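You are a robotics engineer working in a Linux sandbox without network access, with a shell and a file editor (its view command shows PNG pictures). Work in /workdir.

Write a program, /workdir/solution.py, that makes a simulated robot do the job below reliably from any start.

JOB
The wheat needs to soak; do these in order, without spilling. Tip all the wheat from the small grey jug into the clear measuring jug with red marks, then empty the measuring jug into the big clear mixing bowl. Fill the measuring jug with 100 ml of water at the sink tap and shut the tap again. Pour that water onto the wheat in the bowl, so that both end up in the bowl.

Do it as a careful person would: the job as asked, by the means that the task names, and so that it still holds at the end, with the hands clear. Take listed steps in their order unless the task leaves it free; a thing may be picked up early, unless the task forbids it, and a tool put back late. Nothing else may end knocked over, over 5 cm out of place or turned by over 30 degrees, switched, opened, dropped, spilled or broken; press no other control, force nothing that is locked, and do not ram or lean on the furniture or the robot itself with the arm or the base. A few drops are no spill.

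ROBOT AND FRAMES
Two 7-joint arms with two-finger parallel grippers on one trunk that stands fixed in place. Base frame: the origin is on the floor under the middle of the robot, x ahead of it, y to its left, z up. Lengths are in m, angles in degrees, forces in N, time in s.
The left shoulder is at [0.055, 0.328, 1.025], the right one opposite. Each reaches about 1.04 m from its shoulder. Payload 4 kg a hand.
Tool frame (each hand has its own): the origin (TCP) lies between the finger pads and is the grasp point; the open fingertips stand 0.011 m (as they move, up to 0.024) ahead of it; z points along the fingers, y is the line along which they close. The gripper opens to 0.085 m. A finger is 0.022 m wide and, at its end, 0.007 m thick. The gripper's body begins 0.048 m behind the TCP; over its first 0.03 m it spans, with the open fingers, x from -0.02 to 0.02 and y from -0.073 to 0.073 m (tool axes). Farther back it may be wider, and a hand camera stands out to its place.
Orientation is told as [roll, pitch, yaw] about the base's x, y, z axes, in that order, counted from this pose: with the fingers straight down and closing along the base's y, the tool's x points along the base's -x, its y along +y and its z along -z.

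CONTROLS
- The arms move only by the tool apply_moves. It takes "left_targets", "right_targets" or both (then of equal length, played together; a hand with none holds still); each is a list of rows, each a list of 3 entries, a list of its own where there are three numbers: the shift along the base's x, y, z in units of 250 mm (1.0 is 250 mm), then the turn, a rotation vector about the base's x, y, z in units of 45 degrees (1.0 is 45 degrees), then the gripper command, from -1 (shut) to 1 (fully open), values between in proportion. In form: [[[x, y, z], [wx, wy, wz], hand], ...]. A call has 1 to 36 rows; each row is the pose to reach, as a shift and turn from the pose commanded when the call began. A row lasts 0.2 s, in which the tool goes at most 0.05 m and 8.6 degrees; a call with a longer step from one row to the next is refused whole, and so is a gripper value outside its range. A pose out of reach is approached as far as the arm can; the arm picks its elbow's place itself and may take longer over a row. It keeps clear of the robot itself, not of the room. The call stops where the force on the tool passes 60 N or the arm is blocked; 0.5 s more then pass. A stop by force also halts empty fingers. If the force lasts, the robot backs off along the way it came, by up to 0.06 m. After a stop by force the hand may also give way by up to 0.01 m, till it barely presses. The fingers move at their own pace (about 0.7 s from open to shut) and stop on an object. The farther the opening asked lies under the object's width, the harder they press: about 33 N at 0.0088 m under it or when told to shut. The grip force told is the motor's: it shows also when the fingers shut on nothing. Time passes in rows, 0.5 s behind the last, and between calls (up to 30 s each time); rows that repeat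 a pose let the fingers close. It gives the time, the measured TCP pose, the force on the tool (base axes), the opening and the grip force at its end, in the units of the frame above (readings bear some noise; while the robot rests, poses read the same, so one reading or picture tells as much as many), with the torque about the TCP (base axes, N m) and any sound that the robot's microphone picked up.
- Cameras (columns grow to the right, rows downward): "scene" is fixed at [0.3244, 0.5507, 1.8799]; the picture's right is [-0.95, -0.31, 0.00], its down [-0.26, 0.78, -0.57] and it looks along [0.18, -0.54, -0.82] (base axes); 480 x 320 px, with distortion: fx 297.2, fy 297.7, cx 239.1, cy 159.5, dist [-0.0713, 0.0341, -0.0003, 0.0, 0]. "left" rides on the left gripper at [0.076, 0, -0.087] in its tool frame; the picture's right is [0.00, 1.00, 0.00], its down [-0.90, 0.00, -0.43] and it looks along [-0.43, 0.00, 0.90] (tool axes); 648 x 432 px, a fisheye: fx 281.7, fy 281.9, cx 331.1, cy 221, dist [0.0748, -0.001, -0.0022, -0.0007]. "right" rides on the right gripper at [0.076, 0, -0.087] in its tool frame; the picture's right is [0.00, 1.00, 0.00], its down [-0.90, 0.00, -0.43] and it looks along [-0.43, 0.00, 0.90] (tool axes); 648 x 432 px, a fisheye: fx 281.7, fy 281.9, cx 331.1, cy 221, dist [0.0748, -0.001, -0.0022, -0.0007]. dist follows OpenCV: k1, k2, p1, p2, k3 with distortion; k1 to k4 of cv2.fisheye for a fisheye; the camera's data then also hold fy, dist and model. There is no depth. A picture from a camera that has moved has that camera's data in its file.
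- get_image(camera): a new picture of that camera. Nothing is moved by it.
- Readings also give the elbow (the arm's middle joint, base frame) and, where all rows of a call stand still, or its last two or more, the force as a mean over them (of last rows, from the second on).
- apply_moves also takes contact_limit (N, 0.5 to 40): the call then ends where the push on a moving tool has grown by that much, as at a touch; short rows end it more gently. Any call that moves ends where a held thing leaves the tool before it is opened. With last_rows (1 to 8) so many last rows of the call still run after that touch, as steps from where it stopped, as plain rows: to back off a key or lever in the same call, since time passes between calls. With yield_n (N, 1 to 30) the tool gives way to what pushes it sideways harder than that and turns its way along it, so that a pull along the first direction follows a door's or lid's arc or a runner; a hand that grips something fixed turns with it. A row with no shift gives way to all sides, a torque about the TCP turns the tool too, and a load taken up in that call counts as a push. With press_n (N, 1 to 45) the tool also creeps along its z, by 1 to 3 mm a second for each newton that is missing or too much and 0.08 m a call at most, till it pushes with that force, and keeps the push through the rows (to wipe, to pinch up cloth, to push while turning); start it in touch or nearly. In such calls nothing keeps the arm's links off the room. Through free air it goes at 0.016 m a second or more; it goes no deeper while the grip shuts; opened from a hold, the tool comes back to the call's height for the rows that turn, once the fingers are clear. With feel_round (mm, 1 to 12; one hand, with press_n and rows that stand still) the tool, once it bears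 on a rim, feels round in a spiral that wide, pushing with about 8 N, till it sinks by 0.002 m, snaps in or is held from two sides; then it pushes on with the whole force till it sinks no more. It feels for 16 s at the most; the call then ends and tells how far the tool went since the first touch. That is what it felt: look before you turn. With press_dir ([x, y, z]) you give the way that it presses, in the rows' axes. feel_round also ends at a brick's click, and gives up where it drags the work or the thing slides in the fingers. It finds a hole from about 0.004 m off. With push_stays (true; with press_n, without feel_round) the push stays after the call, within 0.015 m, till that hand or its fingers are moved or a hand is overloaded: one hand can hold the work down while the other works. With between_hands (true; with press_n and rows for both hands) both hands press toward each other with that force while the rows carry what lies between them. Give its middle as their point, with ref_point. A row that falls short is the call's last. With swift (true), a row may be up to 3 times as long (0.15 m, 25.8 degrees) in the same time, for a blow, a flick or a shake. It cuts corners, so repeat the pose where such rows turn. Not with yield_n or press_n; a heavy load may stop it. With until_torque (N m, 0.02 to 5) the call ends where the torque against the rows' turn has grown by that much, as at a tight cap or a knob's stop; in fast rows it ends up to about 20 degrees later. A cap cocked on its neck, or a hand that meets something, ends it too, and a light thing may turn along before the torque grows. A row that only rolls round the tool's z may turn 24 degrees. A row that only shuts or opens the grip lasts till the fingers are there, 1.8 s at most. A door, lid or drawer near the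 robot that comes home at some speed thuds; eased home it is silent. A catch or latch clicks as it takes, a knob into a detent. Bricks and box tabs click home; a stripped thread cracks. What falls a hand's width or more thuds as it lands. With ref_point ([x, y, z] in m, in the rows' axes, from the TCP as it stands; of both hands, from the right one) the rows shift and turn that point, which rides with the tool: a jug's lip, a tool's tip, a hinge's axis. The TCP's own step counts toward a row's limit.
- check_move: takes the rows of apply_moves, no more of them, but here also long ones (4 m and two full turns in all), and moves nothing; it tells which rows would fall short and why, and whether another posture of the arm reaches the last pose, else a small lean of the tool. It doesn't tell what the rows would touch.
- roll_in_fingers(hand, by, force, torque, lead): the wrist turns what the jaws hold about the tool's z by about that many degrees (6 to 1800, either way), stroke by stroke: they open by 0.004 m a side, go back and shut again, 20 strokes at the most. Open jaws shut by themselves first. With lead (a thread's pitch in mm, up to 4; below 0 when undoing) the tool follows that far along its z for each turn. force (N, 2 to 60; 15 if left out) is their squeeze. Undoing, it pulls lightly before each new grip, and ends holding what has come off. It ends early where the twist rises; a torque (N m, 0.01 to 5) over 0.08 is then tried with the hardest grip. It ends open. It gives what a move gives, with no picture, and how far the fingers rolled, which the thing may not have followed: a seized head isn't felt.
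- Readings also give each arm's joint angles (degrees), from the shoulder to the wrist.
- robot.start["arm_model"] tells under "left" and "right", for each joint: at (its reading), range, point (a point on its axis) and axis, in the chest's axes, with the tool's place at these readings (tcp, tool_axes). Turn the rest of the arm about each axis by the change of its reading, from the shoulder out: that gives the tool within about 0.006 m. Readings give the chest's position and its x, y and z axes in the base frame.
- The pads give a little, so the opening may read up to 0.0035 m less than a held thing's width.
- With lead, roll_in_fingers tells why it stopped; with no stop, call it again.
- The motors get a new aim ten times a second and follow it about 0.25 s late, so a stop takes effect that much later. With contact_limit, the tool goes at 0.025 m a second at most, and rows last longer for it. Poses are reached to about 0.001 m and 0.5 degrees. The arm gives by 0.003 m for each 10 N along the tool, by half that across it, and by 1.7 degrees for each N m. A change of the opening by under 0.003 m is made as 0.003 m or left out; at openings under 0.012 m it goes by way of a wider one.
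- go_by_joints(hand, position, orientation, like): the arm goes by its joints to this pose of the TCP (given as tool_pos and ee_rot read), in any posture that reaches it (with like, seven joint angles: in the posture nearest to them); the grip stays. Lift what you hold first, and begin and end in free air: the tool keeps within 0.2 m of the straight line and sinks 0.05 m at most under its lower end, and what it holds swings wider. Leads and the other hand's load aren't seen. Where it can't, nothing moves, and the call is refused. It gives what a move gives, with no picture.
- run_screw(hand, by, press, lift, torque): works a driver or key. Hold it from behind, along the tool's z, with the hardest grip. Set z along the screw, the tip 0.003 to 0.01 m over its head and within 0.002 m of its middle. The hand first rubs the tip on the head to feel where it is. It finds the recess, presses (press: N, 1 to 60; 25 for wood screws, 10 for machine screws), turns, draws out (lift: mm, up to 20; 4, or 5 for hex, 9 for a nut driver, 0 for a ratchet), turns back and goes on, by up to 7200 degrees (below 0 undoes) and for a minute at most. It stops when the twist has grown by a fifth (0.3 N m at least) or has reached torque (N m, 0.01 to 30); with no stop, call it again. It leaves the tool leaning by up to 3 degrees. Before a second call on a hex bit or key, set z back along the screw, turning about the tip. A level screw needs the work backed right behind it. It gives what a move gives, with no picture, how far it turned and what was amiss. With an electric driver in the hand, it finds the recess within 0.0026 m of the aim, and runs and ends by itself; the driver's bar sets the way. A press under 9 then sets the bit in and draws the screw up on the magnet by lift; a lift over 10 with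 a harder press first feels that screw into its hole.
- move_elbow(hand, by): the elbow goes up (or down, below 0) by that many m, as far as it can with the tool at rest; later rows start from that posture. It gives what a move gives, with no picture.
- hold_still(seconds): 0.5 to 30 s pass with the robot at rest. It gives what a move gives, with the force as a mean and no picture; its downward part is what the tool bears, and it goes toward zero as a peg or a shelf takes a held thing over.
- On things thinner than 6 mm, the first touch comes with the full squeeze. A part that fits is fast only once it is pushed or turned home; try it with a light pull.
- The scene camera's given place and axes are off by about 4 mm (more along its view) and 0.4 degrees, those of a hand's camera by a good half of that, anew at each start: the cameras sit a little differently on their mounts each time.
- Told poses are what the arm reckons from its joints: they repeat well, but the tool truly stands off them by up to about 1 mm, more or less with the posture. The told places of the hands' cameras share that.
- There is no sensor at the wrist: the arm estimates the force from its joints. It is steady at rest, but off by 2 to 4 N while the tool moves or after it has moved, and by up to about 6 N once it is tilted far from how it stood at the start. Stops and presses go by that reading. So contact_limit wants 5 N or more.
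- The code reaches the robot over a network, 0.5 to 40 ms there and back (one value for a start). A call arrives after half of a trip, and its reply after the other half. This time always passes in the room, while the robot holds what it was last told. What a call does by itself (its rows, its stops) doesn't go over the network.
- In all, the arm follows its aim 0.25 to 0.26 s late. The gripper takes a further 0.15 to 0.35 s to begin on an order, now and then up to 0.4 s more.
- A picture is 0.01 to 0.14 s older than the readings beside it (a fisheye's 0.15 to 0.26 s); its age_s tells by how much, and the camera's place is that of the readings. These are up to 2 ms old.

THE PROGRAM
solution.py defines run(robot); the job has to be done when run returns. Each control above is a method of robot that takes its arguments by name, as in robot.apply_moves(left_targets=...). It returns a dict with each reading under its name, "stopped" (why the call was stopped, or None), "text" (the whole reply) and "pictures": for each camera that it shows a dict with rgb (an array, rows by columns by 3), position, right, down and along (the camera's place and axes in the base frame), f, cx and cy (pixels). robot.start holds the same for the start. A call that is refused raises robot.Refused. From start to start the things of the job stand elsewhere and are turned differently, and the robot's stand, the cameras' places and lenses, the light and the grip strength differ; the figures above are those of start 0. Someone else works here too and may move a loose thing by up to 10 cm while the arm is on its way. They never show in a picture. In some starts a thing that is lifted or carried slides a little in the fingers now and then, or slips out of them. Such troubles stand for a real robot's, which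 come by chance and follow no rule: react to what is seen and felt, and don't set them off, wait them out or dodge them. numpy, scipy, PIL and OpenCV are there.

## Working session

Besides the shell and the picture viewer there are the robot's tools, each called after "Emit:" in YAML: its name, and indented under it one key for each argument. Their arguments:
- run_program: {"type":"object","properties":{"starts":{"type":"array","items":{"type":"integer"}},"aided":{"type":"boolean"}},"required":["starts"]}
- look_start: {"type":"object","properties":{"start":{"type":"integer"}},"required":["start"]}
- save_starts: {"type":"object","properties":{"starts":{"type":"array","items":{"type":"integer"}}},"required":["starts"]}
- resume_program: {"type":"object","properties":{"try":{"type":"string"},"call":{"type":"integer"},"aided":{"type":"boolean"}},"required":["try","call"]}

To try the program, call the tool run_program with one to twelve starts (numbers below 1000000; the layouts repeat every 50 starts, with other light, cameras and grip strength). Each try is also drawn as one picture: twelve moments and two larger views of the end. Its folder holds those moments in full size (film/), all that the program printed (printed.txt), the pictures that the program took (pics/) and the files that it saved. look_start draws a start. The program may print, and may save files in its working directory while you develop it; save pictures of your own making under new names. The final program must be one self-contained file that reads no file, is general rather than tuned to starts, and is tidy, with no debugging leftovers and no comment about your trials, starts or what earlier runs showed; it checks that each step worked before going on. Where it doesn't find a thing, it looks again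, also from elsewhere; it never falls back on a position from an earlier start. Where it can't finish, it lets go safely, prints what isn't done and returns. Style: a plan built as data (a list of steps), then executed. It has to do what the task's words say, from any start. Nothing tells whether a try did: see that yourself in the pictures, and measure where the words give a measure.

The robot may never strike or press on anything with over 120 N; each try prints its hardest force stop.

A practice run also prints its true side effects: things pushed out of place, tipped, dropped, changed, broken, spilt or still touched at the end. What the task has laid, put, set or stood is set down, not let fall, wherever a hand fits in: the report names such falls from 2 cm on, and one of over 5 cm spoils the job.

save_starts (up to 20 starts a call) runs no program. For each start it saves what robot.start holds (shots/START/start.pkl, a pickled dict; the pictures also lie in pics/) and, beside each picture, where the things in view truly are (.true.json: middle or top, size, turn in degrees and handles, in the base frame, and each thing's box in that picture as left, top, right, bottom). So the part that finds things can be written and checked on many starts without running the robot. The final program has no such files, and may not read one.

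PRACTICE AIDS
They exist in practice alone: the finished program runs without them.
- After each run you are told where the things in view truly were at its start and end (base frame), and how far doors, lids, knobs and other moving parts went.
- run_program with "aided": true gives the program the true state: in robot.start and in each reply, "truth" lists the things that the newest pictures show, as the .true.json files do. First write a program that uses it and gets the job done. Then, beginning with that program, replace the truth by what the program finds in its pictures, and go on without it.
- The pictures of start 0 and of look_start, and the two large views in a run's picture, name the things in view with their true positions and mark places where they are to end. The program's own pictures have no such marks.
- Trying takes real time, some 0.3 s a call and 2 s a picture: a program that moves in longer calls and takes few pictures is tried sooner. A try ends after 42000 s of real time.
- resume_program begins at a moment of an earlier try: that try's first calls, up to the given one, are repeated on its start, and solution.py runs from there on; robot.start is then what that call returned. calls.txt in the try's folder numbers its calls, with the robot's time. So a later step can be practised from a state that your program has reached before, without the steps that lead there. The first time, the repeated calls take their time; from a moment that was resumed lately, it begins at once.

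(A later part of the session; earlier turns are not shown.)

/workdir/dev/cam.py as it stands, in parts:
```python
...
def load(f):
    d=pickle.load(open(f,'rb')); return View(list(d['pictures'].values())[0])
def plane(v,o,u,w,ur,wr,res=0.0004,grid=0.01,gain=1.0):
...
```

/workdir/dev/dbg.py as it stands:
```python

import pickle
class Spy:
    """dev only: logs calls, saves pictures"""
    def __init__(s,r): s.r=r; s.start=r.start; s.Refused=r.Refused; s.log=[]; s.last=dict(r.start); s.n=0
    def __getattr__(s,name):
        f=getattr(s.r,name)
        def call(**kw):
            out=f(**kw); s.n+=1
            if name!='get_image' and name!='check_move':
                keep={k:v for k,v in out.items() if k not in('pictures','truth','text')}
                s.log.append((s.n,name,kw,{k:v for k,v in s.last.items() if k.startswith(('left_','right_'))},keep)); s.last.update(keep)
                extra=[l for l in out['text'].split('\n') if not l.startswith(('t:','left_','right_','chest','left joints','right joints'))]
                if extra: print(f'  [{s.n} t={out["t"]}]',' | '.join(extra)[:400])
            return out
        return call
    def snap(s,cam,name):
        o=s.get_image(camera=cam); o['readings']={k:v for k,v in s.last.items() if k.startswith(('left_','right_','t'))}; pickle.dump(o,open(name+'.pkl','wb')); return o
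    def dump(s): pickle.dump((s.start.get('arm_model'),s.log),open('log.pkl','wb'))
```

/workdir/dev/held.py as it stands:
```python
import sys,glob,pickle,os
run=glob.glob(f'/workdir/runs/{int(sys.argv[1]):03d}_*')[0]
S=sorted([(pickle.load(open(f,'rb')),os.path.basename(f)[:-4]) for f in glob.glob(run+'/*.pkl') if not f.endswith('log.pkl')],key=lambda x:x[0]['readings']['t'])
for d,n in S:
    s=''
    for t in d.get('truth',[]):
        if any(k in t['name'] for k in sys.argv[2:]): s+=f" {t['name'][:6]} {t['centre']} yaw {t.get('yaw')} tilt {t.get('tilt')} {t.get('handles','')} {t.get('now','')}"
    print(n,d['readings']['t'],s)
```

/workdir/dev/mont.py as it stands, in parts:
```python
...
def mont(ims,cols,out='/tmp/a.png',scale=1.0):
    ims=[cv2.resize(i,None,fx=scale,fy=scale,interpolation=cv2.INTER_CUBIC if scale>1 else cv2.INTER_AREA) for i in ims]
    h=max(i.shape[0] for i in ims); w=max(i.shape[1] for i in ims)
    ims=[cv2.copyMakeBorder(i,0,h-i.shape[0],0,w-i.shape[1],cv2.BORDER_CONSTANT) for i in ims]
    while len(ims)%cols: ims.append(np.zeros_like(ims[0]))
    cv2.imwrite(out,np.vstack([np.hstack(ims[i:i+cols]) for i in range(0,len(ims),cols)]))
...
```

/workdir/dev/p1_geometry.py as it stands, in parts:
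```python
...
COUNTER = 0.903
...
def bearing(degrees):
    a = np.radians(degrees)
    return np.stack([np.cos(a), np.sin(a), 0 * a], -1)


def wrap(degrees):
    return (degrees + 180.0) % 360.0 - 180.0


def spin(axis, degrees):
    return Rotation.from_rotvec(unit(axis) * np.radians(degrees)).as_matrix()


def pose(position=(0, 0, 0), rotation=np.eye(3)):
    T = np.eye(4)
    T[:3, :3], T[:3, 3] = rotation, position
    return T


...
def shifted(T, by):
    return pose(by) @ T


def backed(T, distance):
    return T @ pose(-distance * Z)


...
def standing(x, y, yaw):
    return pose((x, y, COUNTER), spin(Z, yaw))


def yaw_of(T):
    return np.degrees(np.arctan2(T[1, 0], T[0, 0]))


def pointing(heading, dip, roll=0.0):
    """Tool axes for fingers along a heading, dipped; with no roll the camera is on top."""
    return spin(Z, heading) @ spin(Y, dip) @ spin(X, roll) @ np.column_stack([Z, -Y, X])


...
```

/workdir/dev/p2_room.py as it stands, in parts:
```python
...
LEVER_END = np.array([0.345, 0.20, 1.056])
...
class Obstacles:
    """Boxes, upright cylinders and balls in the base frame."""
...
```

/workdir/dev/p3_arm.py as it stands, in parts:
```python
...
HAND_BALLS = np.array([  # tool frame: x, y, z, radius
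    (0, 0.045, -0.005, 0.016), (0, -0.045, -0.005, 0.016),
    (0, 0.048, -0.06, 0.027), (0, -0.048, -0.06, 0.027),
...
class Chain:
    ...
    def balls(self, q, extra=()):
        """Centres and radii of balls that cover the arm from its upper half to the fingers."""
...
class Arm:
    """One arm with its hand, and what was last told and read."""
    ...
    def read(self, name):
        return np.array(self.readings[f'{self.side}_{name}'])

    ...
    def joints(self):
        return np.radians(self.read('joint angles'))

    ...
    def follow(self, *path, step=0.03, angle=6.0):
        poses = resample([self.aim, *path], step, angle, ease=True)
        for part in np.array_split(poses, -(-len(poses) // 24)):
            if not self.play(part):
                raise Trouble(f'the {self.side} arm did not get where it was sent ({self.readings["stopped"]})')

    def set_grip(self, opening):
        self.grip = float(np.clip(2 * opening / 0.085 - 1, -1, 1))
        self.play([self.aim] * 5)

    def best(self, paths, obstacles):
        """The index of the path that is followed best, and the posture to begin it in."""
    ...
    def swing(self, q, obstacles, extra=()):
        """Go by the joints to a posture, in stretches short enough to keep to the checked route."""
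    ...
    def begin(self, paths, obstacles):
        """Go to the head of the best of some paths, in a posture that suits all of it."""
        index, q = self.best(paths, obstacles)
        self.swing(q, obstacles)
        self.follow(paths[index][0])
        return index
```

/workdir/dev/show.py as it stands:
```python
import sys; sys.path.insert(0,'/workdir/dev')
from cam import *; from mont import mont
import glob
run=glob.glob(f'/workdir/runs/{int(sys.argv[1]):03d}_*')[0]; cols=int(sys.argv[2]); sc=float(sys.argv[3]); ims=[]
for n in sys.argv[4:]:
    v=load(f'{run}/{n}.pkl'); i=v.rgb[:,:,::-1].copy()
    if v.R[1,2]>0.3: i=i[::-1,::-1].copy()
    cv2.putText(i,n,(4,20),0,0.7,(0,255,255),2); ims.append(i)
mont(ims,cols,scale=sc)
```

```bash
cd /workdir
cat > dev/exp_common.py <<'E'
CUP=dict(off=0.0155,bar=np.array([0.072,0,0.041]),lip=np.array([-0.046,0,0.076]),r=0.0345,h=0.076,
  tops=[pose([0,0,0.045],pointing(180,90,f)) for f in (0,180)],open=0.085)
JUG=dict(off=0.0185,bar=np.array([0.099,0,0.095]),lip=np.array([-0.068,0,0.145]),r=0.06,h=0.145,
  tops=[pose(spin(Z,s)@[0.058,0,0.13],spin(Z,s)@spin(Y,4)@pointing(90,90,f)) for s in (90,-90) for f in (0,180)],open=0.04)
def truth_of(T,name,v):
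    t=[t for t in T if t['name']==name][0]; c=np.array(t['centre'])-v['off']*bearing(t['yaw']); return standing(c[0],c[1],t['yaw'])
def hook(v,side,dip=18): return backed(pose(v['bar'],pointing(side,dip)),0.004)
def pour_path(v,H,target,rim,toward,reach,tilts,inset,lowest=0.015):
    u=bearing(toward); R=spin(Z,toward+180); out=[]
    for t in tilts:
        a=np.radians(t); h=lowest+(min(v['h']*np.cos(a),(reach-inset)/max(np.tan(a),1e-3)) if t<90 else 0)+0.015*np.sin(a)*np.clip((120-t)/40,0,1)+0.01*(t<60)
        Rt=spin(np.cross(Z,u),t)@R
        out.append(pose(np.array([*target,rim+h])-inset*u-Rt@v['lip'],Rt)@H)
    return out
def post(T,v): return (T[0,3],T[1,3],v['r']+0.003,COUNTER,COUNTER+v['h'])
def others(arm):
    c,r=arm.chain.balls(arm.joints[None]); return np.column_stack([c[0],r])
def show(a,tag): print(tag,'t',a.readings['t'],'q',a.read('joint angles'),'w',a.read('gripper_width'),a.read('gripper_force'),'F',a.read('ft_force'),a.read('torque'))
E
sed -i 's/    (0, 0.045, -0.005, 0.016), (0, -0.045, -0.005, 0.016),/    (0, 0.025, -0.005, 0.016), (0, -0.025, -0.005, 0.016),/' dev/p3_arm.py
cat > /tmp/e.py <<'E'
def run(robot):
    np.set_printoptions(precision=3,suppress=True,linewidth=200)
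    robot=Spy(robot)
    try: job(robot)
    finally: robot.dump(); print('\n'*3000)
def job(robot):
    rd=dict(robot.start); L,R=Arm(robot,'left',rd),Arm(robot,'right',rd)
    T=robot.start['truth']; P={'wheat cup':truth_of(T,'wheat cup',CUP),'measuring jug':truth_of(T,'measuring jug',JUG)}; V={'wheat cup':CUP,'measuring jug':JUG}; cup,jug=P
    bowl=np.array([t for t in T if t['name']=='weighing bowl'][0]['centre'][:2]); corner=bowl-[0.29,-0.11]; K=np.append(corner,0)
    def obs(arm,*skip):
        posts=[(*bowl,0.115,0.9,1.061)]+[post(P[n],V[n]) for n in P if n not in skip]
        return Obstacles(corner,posts,others(L if arm is R else R))
    def see(a,name,tag): P[name]=truth_of(robot.snap(a.side,tag)['truth'],name,V[name])
    for a,s in ((L,1),(R,-1)):
        a.follow(shifted(a.aim,[0,0,0.08]))
        a.begin([[pose((0.42,s*0.33,1.25),pointing(0,55))]*2],obs(a))
    def turn_thing(name,to):
        opts=[]; at=P[name]; v=V[name]
        for H in v['tops']:
            for d in (0,360,-360):
                by=wrap(yaw_of(to)-yaw_of(at))+d
                if abs(by)>230: continue
                mid=[standing(*(at[:2,3]+s*(to[:2,3]-at[:2,3])),yaw_of(at)+s*by)@H for s in np.linspace(0,1,13)]
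                opts.append([shifted(mid[0],0.07*Z),mid[0]]+[shifted(m,0.015*Z) for m in mid]+[mid[-1],shifted(mid[-1],0.07*Z)])
        i,q=R.best(opts,obs(R,name)); R.swing(q,obs(R)); p=opts[i]; R.follow(p[0]); show(R,'hover')
        R.set_grip(v['open']); R.follow(p[1],step=0.015); R.set_grip(0)
        R.follow(p[2],step=0.01); R.follow(*p[3:-2]); R.follow(p[-2],step=0.005); show(R,'down'); R.set_grip(v['open']); R.follow(p[-1]); see(R,name,name[:3]+'_set')
    turn_thing(jug,standing(*(corner+[0.0,-0.15]),30))
    turn_thing(cup,standing(*(corner+[0.0,-0.33]),-30))
    R.follow(shifted(R.aim,0.08*Z))
    Hj=hook(JUG,-90); gj=P[jug]@Hj
    bp=pour_path(JUG,Hj,bowl,1.061,-115,0.115,range(0,141,10),0.02)
    pj=[shifted(backed(gj,0.07),0.08*Z),backed(gj,0.07),gj,shifted(gj,0.2*Z)]+bp
    _,q=L.best([pj],obs(L,jug)); print(np.degrees(q)); L.swing(q,obs(L)); L.follow(pj[0]); robot.snap('left','jug_side0'); L.follow(pj[1]); robot.snap('left','jug_side1'); show(L,'left pre')
    L.set_grip(0.035); L.follow(pj[2],step=0.015); robot.snap('left','jug_side1b'); L.set_grip(0); show(L,'jug gripped'); robot.snap('left','jug_side2')
    H=hook(CUP,90); g=P[cup]@H
    opts=[[shifted(backed(g,0.06),0.08*Z),backed(g,0.06),g,shifted(g,0.18*Z)]+pour_path(CUP,H,P[jug][:2,3],COUNTER+0.145,toward,0.06,range(0,151,10),0.012,0.005) for toward in (135,150,170)]
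    i,q=R.best(opts,obs(R,cup,jug)); print('pour side',i,np.degrees(q)); R.swing(q,obs(R)); p=opts[i]
    R.follow(p[0],p[1]); robot.snap('right','cup_side1'); R.set_grip(0.035); R.follow(p[2],step=0.015); robot.snap('right','cup_side1b'); R.set_grip(0); show(R,'cup gripped'); robot.snap('right','cup_side2')
    R.follow(p[3],p[4]); show(R,'cup up'); robot.snap('right','cup_side3')
    for k,(a,b) in enumerate(((5,13),(13,15),(15,17),(17,20))):
        R.follow(*p[a:b],angle=4); show(R,f'tilt {(b-5)*10}'); robot.snap('left',f'pourL{k}'); robot.snap('right',f'pourR{k}')
    R.follow(*p[18:2:-1]); robot.snap('right','cup_side4'); R.follow(shifted(p[2],0.01*Z)); R.follow(p[2],step=0.005); show(R,'cup down'); R.set_grip(0.035); R.follow(p[1],p[0])
    R.begin([[pose((0.5,-0.3,1.27),pointing(35,35))]*2],obs(R))
    L.follow(pj[3],pj[4]); show(L,'jug up'); robot.snap('left','jug_side3')
    for k,(a,b) in enumerate(((5,13),(13,15),(15,17),(17,19))):
        L.follow(*pj[a:b],angle=4); show(L,f'tilt {(b-5)*10}'); robot.snap('left',f'bowlL{k}'); robot.snap('right',f'bowlR{k}')
    L.follow(*pj[17:3:-1]); robot.snap('left','jug_side4'); o=robot.snap('right','bowlR9')
    def at(x,y,z,yaw): return pose(K+[x,y,z],spin(Z,yaw))@Hj
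    L.follow(at(0.1,0.15,1.10,80),at(0.14,0.345,1.0,80),at(0.14,0.345,0.855,80)); L.follow(at(0.25,0.32,0.855,80),step=0.015); show(L,'sink'); robot.snap('left','sink')
    opts=[]
    for h in (15,22,30):
        g=backed(pose(K+LEVER_END,pointing(h,10,90)),0.004); opts.append([backed(g,0.15),backed(g,0.06),g])
    i=R.begin(opts,obs(R,jug)); show(R,f'lever {i}'); robot.snap('right','lever0'); R.follow(opts[i][1]); robot.snap('right','lever1'); robot.snap('left','lever1L'); print(robot.n)
E
cat dev/p1_geometry.py dev/p2_room.py dev/p3_arm.py dev/dbg.py dev/exp_common.py /tmp/e.py > solution.py; cp /tmp/e.py dev/exp_pour.py
```

```text
(no output)
```

Emit:
run_program:
  starts: [4]
  aided: true

```text
start 4: the program ran to its end; ended at 201 s after 111 calls; force stops 0; side effects: none; picture: runs/008_start4/film.png
truly, at the start (base frame, m): wheat cup middle [0.475, -0.332, 0.941], turned 103.0 degrees; measuring jug middle [0.484, -0.122, 0.975], turned 1.0 degrees; weighing bowl middle [0.76, -0.1, 0.996], turned -90.0 degrees; dishwasher start button middle [0.382, -0.4, 0.771], slid to -0.0 (shut 0.0, open 0.002); kettle switch middle [0.704, -0.261, 0.941], turned to 0.0 degrees (shut 0.0, open 14.0); dishwasher program dial middle [0.373, -0.15, 0.777], turned to 0.0 degrees (shut 0.0, open 240.0); tare button middle [0.664, -0.145, 0.926], slid to -0.0 (shut 0.0, open 0.003); kettle lid middle [0.779, -0.342, 1.118], turned to -0.0 degrees (shut 0.0, open 82.0); kettle middle [0.752, -0.348, 1.017], turned -165.0 degrees
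truly, at the end (base frame, m): wheat cup middle [0.485, -0.333, 0.941], turned -20.0 degrees; measuring jug middle [0.726, 0.349, 0.924], turned 78.0 degrees; weighing bowl middle [0.76, -0.1, 0.996], turned -90.0 degrees; kitchen tap spout middle [0.825, 0.255, 1.009], turned to -0.0 degrees (shut -15.0, open 55.0); kitchen tap middle [0.877, 0.21, 1.041], turned to -0.0 degrees (shut 0.0, open 28.0); lunch plate middle [0.68, 0.41, 0.768], turned -111.0 degrees; sponge middle [0.875, 0.08, 0.919]; ladle middle [0.96, 0.185, 1.195], turned 0.0 degrees; steel sieve middle [0.951, 0.3, 1.215], turned -180.0 degrees; soap dispenser middle [0.89, 0.615, 0.978], turned -140.0 degrees; soap pump middle [0.882, 0.624, 1.092], slid to -0.0 (shut 0.0, open 0.013); scrubbing pad middle [0.966, 0.105, 1.262], turned 82.0 degrees; kitchen scale middle [0.749, -0.102, 0.917], turned -82.0 degrees; black jug middle [0.746, 0.767, 0.975], turned -50.0 degrees; grey rag middle [0.873, 0.57, 1.245], its own corners [[0.867, 0.664, 1.208], [0.86, 0.489, 1.211], [0.891, 0.482, 1.213], [0.884, 0.655, 1.212]], 25% lying open; hanging cup middle [0.935, -0.1, 1.243], turned -90.0 degrees
truly, parts that move: dishwasher start button slides from 0 (shut) to 2 (open) mm: -0 at the start, -0 to -0 on the way, -0 at the end; kettle switch turns from 0 (shut) to 14 (open) degrees: 0 at the start, 0 to 0 on the way, 0 at the end; dishwasher program dial turns from 0 (shut) to 240 (open) degrees: 0 at the start, 0 to 0 on the way, 0 at the end; tare button slides from 0 (shut) to 3 (open) mm: -0 at the start, -0 to -0 on the way, -0 at the end; kettle lid turns from 0 (shut) to 82 (open) degrees: -0 at the start, -0 to -0 on the way, -0 at the end; right lower cupboard flap turns from 0 (shut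) to 85 (open) degrees: 0 at the start, 0 to 0 on the way, 0 at the end; dishwasher power button slides from 0 (shut) to 2 (open) mm: -0 at the start, -0 to -0 on the way, -0 at the end; washer lid turns from 0 (shut) to 95 (open) degrees: -0 at the start, -0 to -0 on the way, -0 at the end
```

```bash
cd /workdir; grep . runs/008_start4/printed.txt | cut -c1-170; python3 dev/held.py 8 wheat measuring | grep -v "^pourR\|^bowlL" | sed 's/\[\[.*\]\]//' | cut -c1-130;  python3 dev/show.py 8 4 0.7 jug_side0 jug_side1b jug_side2 cup_side1 cup_side1b cup_side2 pourL1 pourR2 cup_side4 jug_side3 bowlR1 bowlR9 sink lever0 lever1 lever1L
```

```text
hover t 30.2 q [ 32.2  25.8  -5.5  62.9   5.7  93.7 -36. ] w 0.0851 0.0 F [0.3 0.7 0.3] [-0.22 -0.27 -0.19]
down t 42.0 q [ 27.   21.  -11.5  83.5   8.3  76.5  -9.9] w 0.0048 21.7 F [-0.1 -0.2 -1.2] [-0.13  0.   -0.22]
hover t 54.7 q [ -5.8  16.8  -4.4  91.8   1.4  71.3 103.9] w 0.04 0.0 F [ 1.2 -0.2 -0.6] [-0.27  0.07 -0.08]
down t 70.7 q [ 17.8  20.1  22.1 102.3  -8.6  59.2 -22.3] w 0.072 24.4 F [ 0.  -0.4  0.1] [-0.02 -0.2  -0.27]
[ 36.578  18.99   25.793 118.803  70.196 -56.592 -46.933]
left pre t 86.9 q [ 32.8  29.6  22.1 124.3  59.5 -64.6 -31. ] w 0.0851 0.1 F [-0.7  0.9  1.4] [-0.01  0.11  0.25]
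jug gripped t 93.5 q [ 36.5  35.9  18.5 115.8  53.4 -59.8 -32.5] w 0.0102 24.0 F [-2.   0.2  0.9] [-0.42  0.32  0.11]
pour side 2 [-52.217  34.835  -5.873 102.703 117.793 -86.395 -41.079]
cup gripped t 113.9 q [-45.9  45.3  -7.1 108.7 111.1 -74.8 -27.9] w 0.0163 23.2 F [-3.1 -1.   3.3] [-0.1  -0.18 -0.55]
cup up t 117.6 q [-24.8  35.1 -16.1  89.2 113.9 -76.5 -59.3] w 0.0166 23.4 F [-3.5 -1.3 -0.1] [-0.23 -0.5  -0.42]
tilt 80 t 122.8 q [-35.8  18.7 -23.5 118.2  86.9 -72.6  37. ] w 0.0163 23.8 F [-4.  -2.4  0.4] [-0.41  0.09 -0.45]
tilt 100 t 124.9 q [-37.3  19.3 -24.  128.4  81.3 -79.1  67.8] w 0.0163 23.6 F [-3.7 -2.3  0. ] [-0.21  0.15 -0.58]
tilt 120 t 127.3 q [-37.7  23.7 -23.8 136.3  80.9 -86.1  98.8] w 0.0157 23.9 F [-3.2 -1.7  1.2] [-0.31  0.26 -0.44]
tilt 150 t 130.0 q [-36.6  36.7 -22.8 142.9  88.7 -91.8 146.3] w 0.0157 23.8 F [-4.2 -2.2  2.6] [-0.79  0.17 -0.7 ]
cup down t 142.1 q [-46.   45.2  -7.1 108.5 111.1 -75.2 -28.6] w 0.0157 23.5 F [-2.  -4.5  8.6] [-0.23  0.01 -0.3 ]
jug up t 157.2 q [ 30.9  34.4  28.5  76.4  80.6 -22.2 -89.9] w 0.0099 24.2 F [-3.2  0.9 -2.6] [-0.07 -0.43  0.26]
tilt 80 t 162.4 q [ 63.1  39.5  52.7  77.  127.2   9.4 -78.5] w 0.0096 23.9 F [-4.3 -0.1 -3.4] [-0.11 -0.35  0.46]
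tilt 100 t 164.8 q [ 71.6  46.6  60.6  78.3 126.7  15.4 -68. ] w 0.0096 24.0 F [-4.7  0.3 -2.1] [-0.22  0.08  0.37]
tilt 120 t 166.9 q [ 78.2  56.2  69.9  77.9 126.   18.2 -59.6] w 0.0096 23.7 F [-5.4  0.2 -2.9] [-0.26 -0.12  0.37]
tilt 140 t 169.3 q [ 81.8  65.   75.2  78.2 128.7  22.3 -52.4] w 0.0096 23.7 F [-4.5  0.4 -0.9] [-0.19  0.08  0.47]
sink t 186.1 q [128.4 -50.7 139.3 114.6  28.8 -37.2  17.3] w 0.0096 23.4 F [-4.1  0.  -0.4] [-0.06 -0.31  0.3 ]
lever 1 t 198.9 q [ 46.2  39.5  -2.7  93.7 -42.1 -41.3 -58.6] w 0.0349 0.1 F [-3.2 -1.2  0.7] [-0.09 -0.12 -0.32]
111
mea_set 45.7  wheat  [0.475, -0.332, 0.941] yaw 103.0 tilt 0   measur [0.482, -0.132, 0.975] yaw 26.0 tilt 0  
whe_set 74.3  wheat  [0.484, -0.328, 0.941] yaw -29.0 tilt 0   measur [0.482, -0.132, 0.975] yaw 26.0 tilt 0  
jug_side0 85.2  wheat  [0.484, -0.328, 0.941] yaw -29.0 tilt 0   measur [0.482, -0.132, 0.975] yaw 26.0 tilt 0  
jug_side1 86.9  wheat  [0.484, -0.328, 0.941] yaw -29.0 tilt 0   measur [0.482, -0.132, 0.975] yaw 26.0 tilt 0  
jug_side1b 91.6  wheat  [0.484, -0.328, 0.941] yaw -29.0 tilt 0   measur [0.481, -0.138, 0.975] yaw 24.0 tilt 0  
jug_side2 93.5  wheat  [0.484, -0.328, 0.941] yaw -29.0 tilt 0   measur [0.484, -0.137, 0.976] yaw 24.0 tilt 0  
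cup_side1 107.5  wheat  [0.484, -0.328, 0.941] yaw -29.0 tilt 0   measur [0.484, -0.137, 0.976] yaw 24.0 tilt 0  
cup_side1b 111.8  wheat  [0.484, -0.328, 0.941] yaw -29.0 tilt 0   measur [0.484, -0.137, 0.976] yaw 24.0 tilt 0  
cup_side2 113.9  wheat  [0.489, -0.33, 0.941] yaw -29.0 tilt 1   measur [0.484, -0.137, 0.976] yaw 24.0 tilt 0  
cup_side3 117.6  wheat  [0.543, -0.154, 1.1] yaw -10.0 tilt 0   measur [0.484, -0.137, 0.976] yaw 24.0 tilt 0  
pourL0 122.8  wheat  [0.526, -0.151, 1.135] yaw -8.0 tilt 80   measur [0.484, -0.137, 0.976] yaw 24.0 tilt 0  
pourL1 124.9  wheat  [0.503, -0.147, 1.133] yaw 169.0 tilt 99   measur [0.484, -0.137, 0.976] yaw 24.0 tilt 0  
pourL2 127.3  wheat  [0.476, -0.143, 1.129] yaw 169.0 tilt 117   measur [0.484, -0.137, 0.976] yaw 24.0 tilt 0  
pourL3 130.0  wheat  [0.439, -0.136, 1.118] yaw 169.0 tilt 147   measur [0.484, -0.137, 0.976] yaw 24.0 tilt 0  
cup_side4 138.1  wheat  [0.488, -0.332, 1.122] yaw -29.0 tilt 10   measur [0.484, -0.137, 0.976] yaw 24.0 tilt 0  
jug_side3 157.2  wheat  [0.485, -0.333, 0.941] yaw -20.0 tilt 0   measur [0.81, -0.005, 1.154] yaw 63.0 tilt 2  
bowlR0 162.4  wheat  [0.485, -0.333, 0.941] yaw -20.0 tilt 0   measur [0.811, 0.002, 1.179] yaw 49.0 tilt 82  
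bowlR1 164.8  wheat  [0.485, -0.333, 0.941] yaw -20.0 tilt 0   measur [0.798, -0.025, 1.183] yaw -104.0 tilt 102  
bowlR2 166.9  wheat  [0.485, -0.333, 0.941] yaw -20.0 tilt 0   measur [0.782, -0.06, 1.192] yaw -110.0 tilt 122  
bowlR3 169.3  wheat  [0.485, -0.333, 0.941] yaw -20.0 tilt 0   measur [0.765, -0.097, 1.193] yaw -112.0 tilt 142  
bowlR9 176.2  wheat  [0.485, -0.333, 0.941] yaw -20.0 tilt 0   measur [0.808, -0.004, 1.155] yaw 63.0 tilt 3  
jug_side4 176.2  wheat  [0.485, -0.333, 0.941] yaw -20.0 tilt 0   measur [0.808, -0.004, 1.155] yaw 63.0 tilt 3  
sink 186.1  wheat  [0.485, -0.333, 0.941] yaw -20.0 tilt 0   measur [0.726, 0.349, 0.924] yaw 78.0 tilt 3  
lever0 198.9  wheat  [0.485, -0.333, 0.941] yaw -20.0 tilt 0   measur [0.726, 0.349, 0.924] yaw 78.0 tilt 3  
lever1L 200.8  wheat  [0.485, -0.333, 0.941] yaw -20.0 tilt 0   measur [0.726, 0.349, 0.924] yaw 78.0 tilt 3  
lever1 200.8  wheat  [0.485, -0.333, 0.941] yaw -20.0 tilt 0   measur [0.726, 0.349, 0.924] yaw 78.0 tilt 3  
```

View /tmp/a.png

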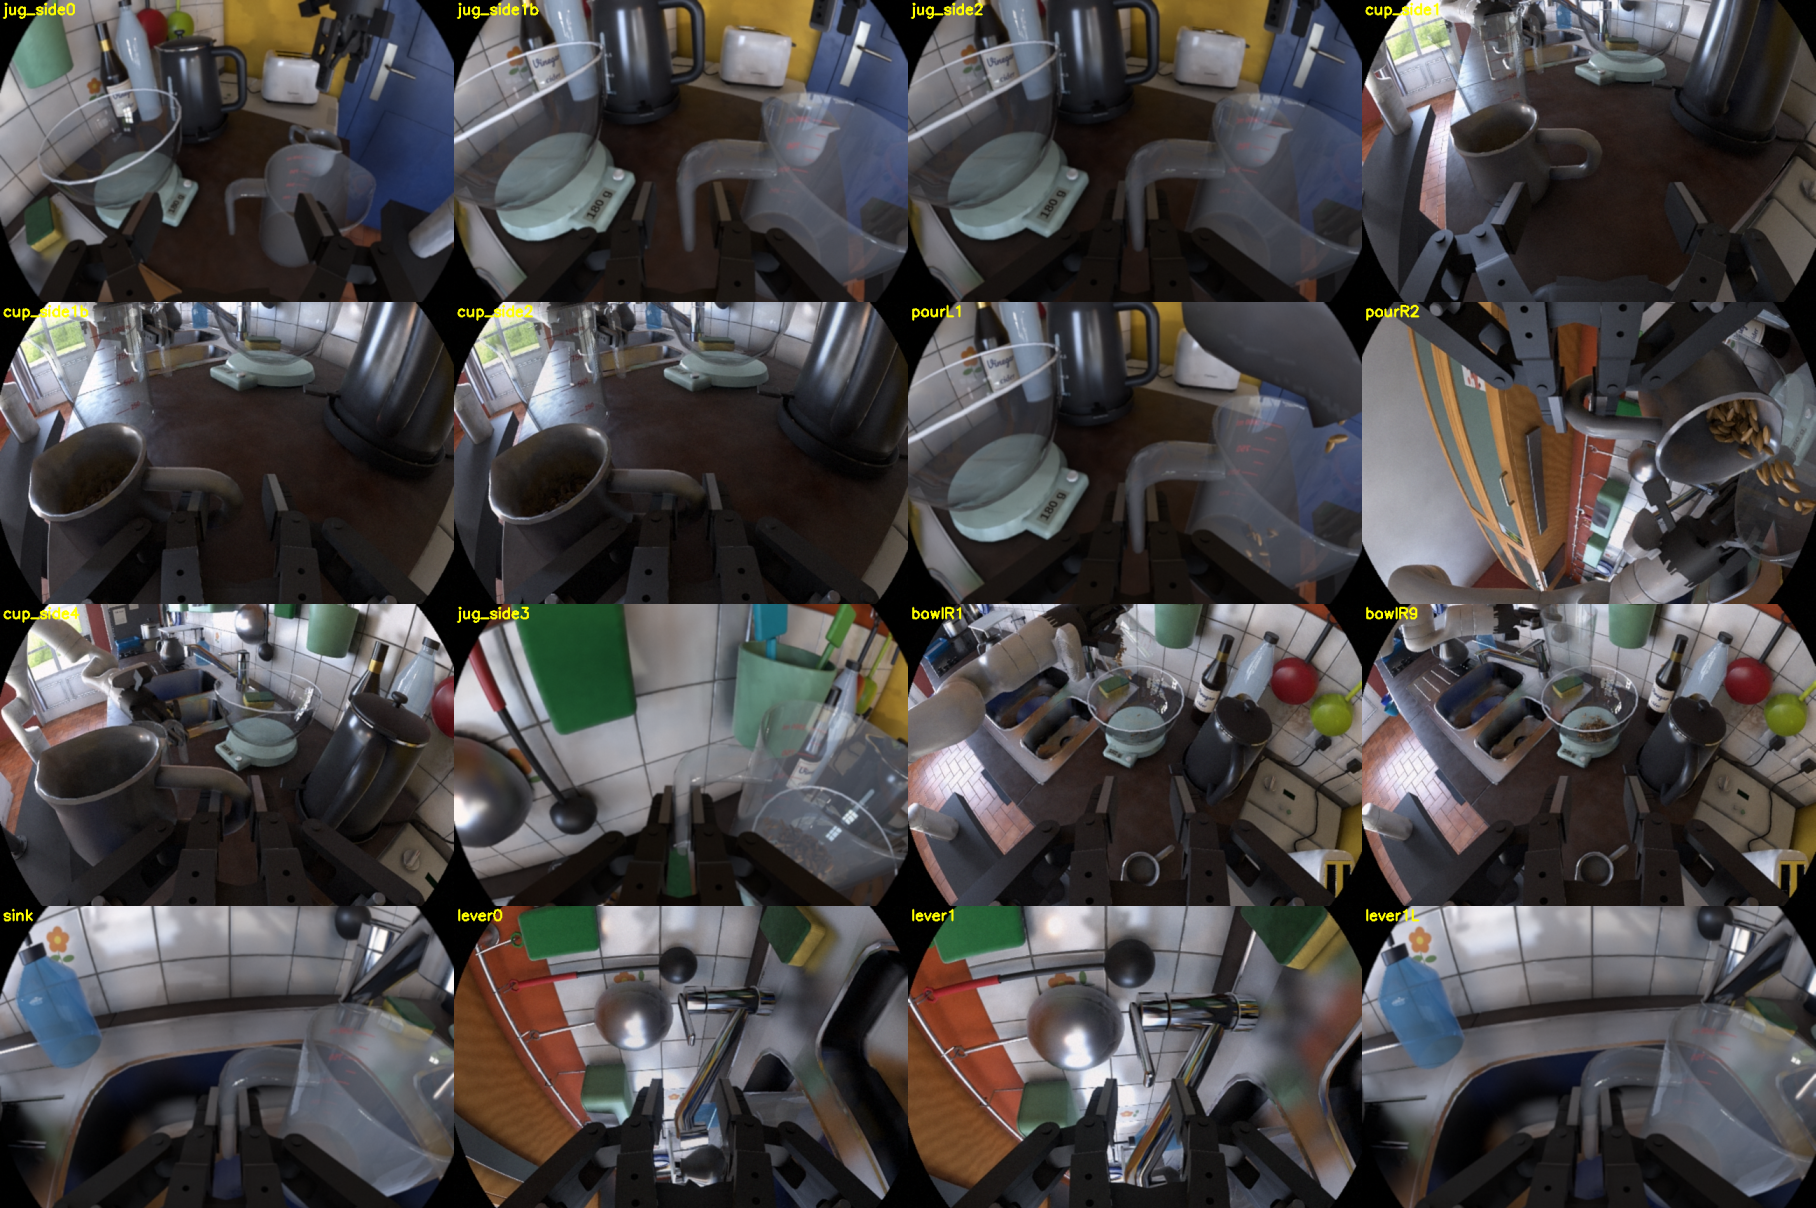

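```bash
cd /workdir
cat > /tmp/t.py <<'E'
import sys; sys.path.insert(0,'/workdir/dev')
from cam import *; from mont import mont; from base import *
r='/workdir/runs/008_start4/'
T=np.array([0.89,0.21,1.0])
ims=[plane(load(r+n+'.pkl'),T,[-1,0,0],[0,0,1],(-0.04,0.13),(-0.1,0.09),res=0.0004) for n in ('lever0','lever1')]
ims+=[plane(load('/workdir/runs/004_start0/snap04.pkl'),T+[0,0,0.055],[0,-1,0],[1,0,0],(-0.06,0.06),(-0.13,0.05),res=0.0004)]
def ax(y): return np.array([np.cos(np.radians(y)),np.sin(np.radians(y)),0])
ims+=[plane(load(r+'lever1.pkl'),T,-ax(145),[0,0,1],(-0.23,0.0),(-0.05,0.1),res=0.0004)]
mont(ims,4)
E
python3 /tmp/t.py
```

```text
(no output)
```

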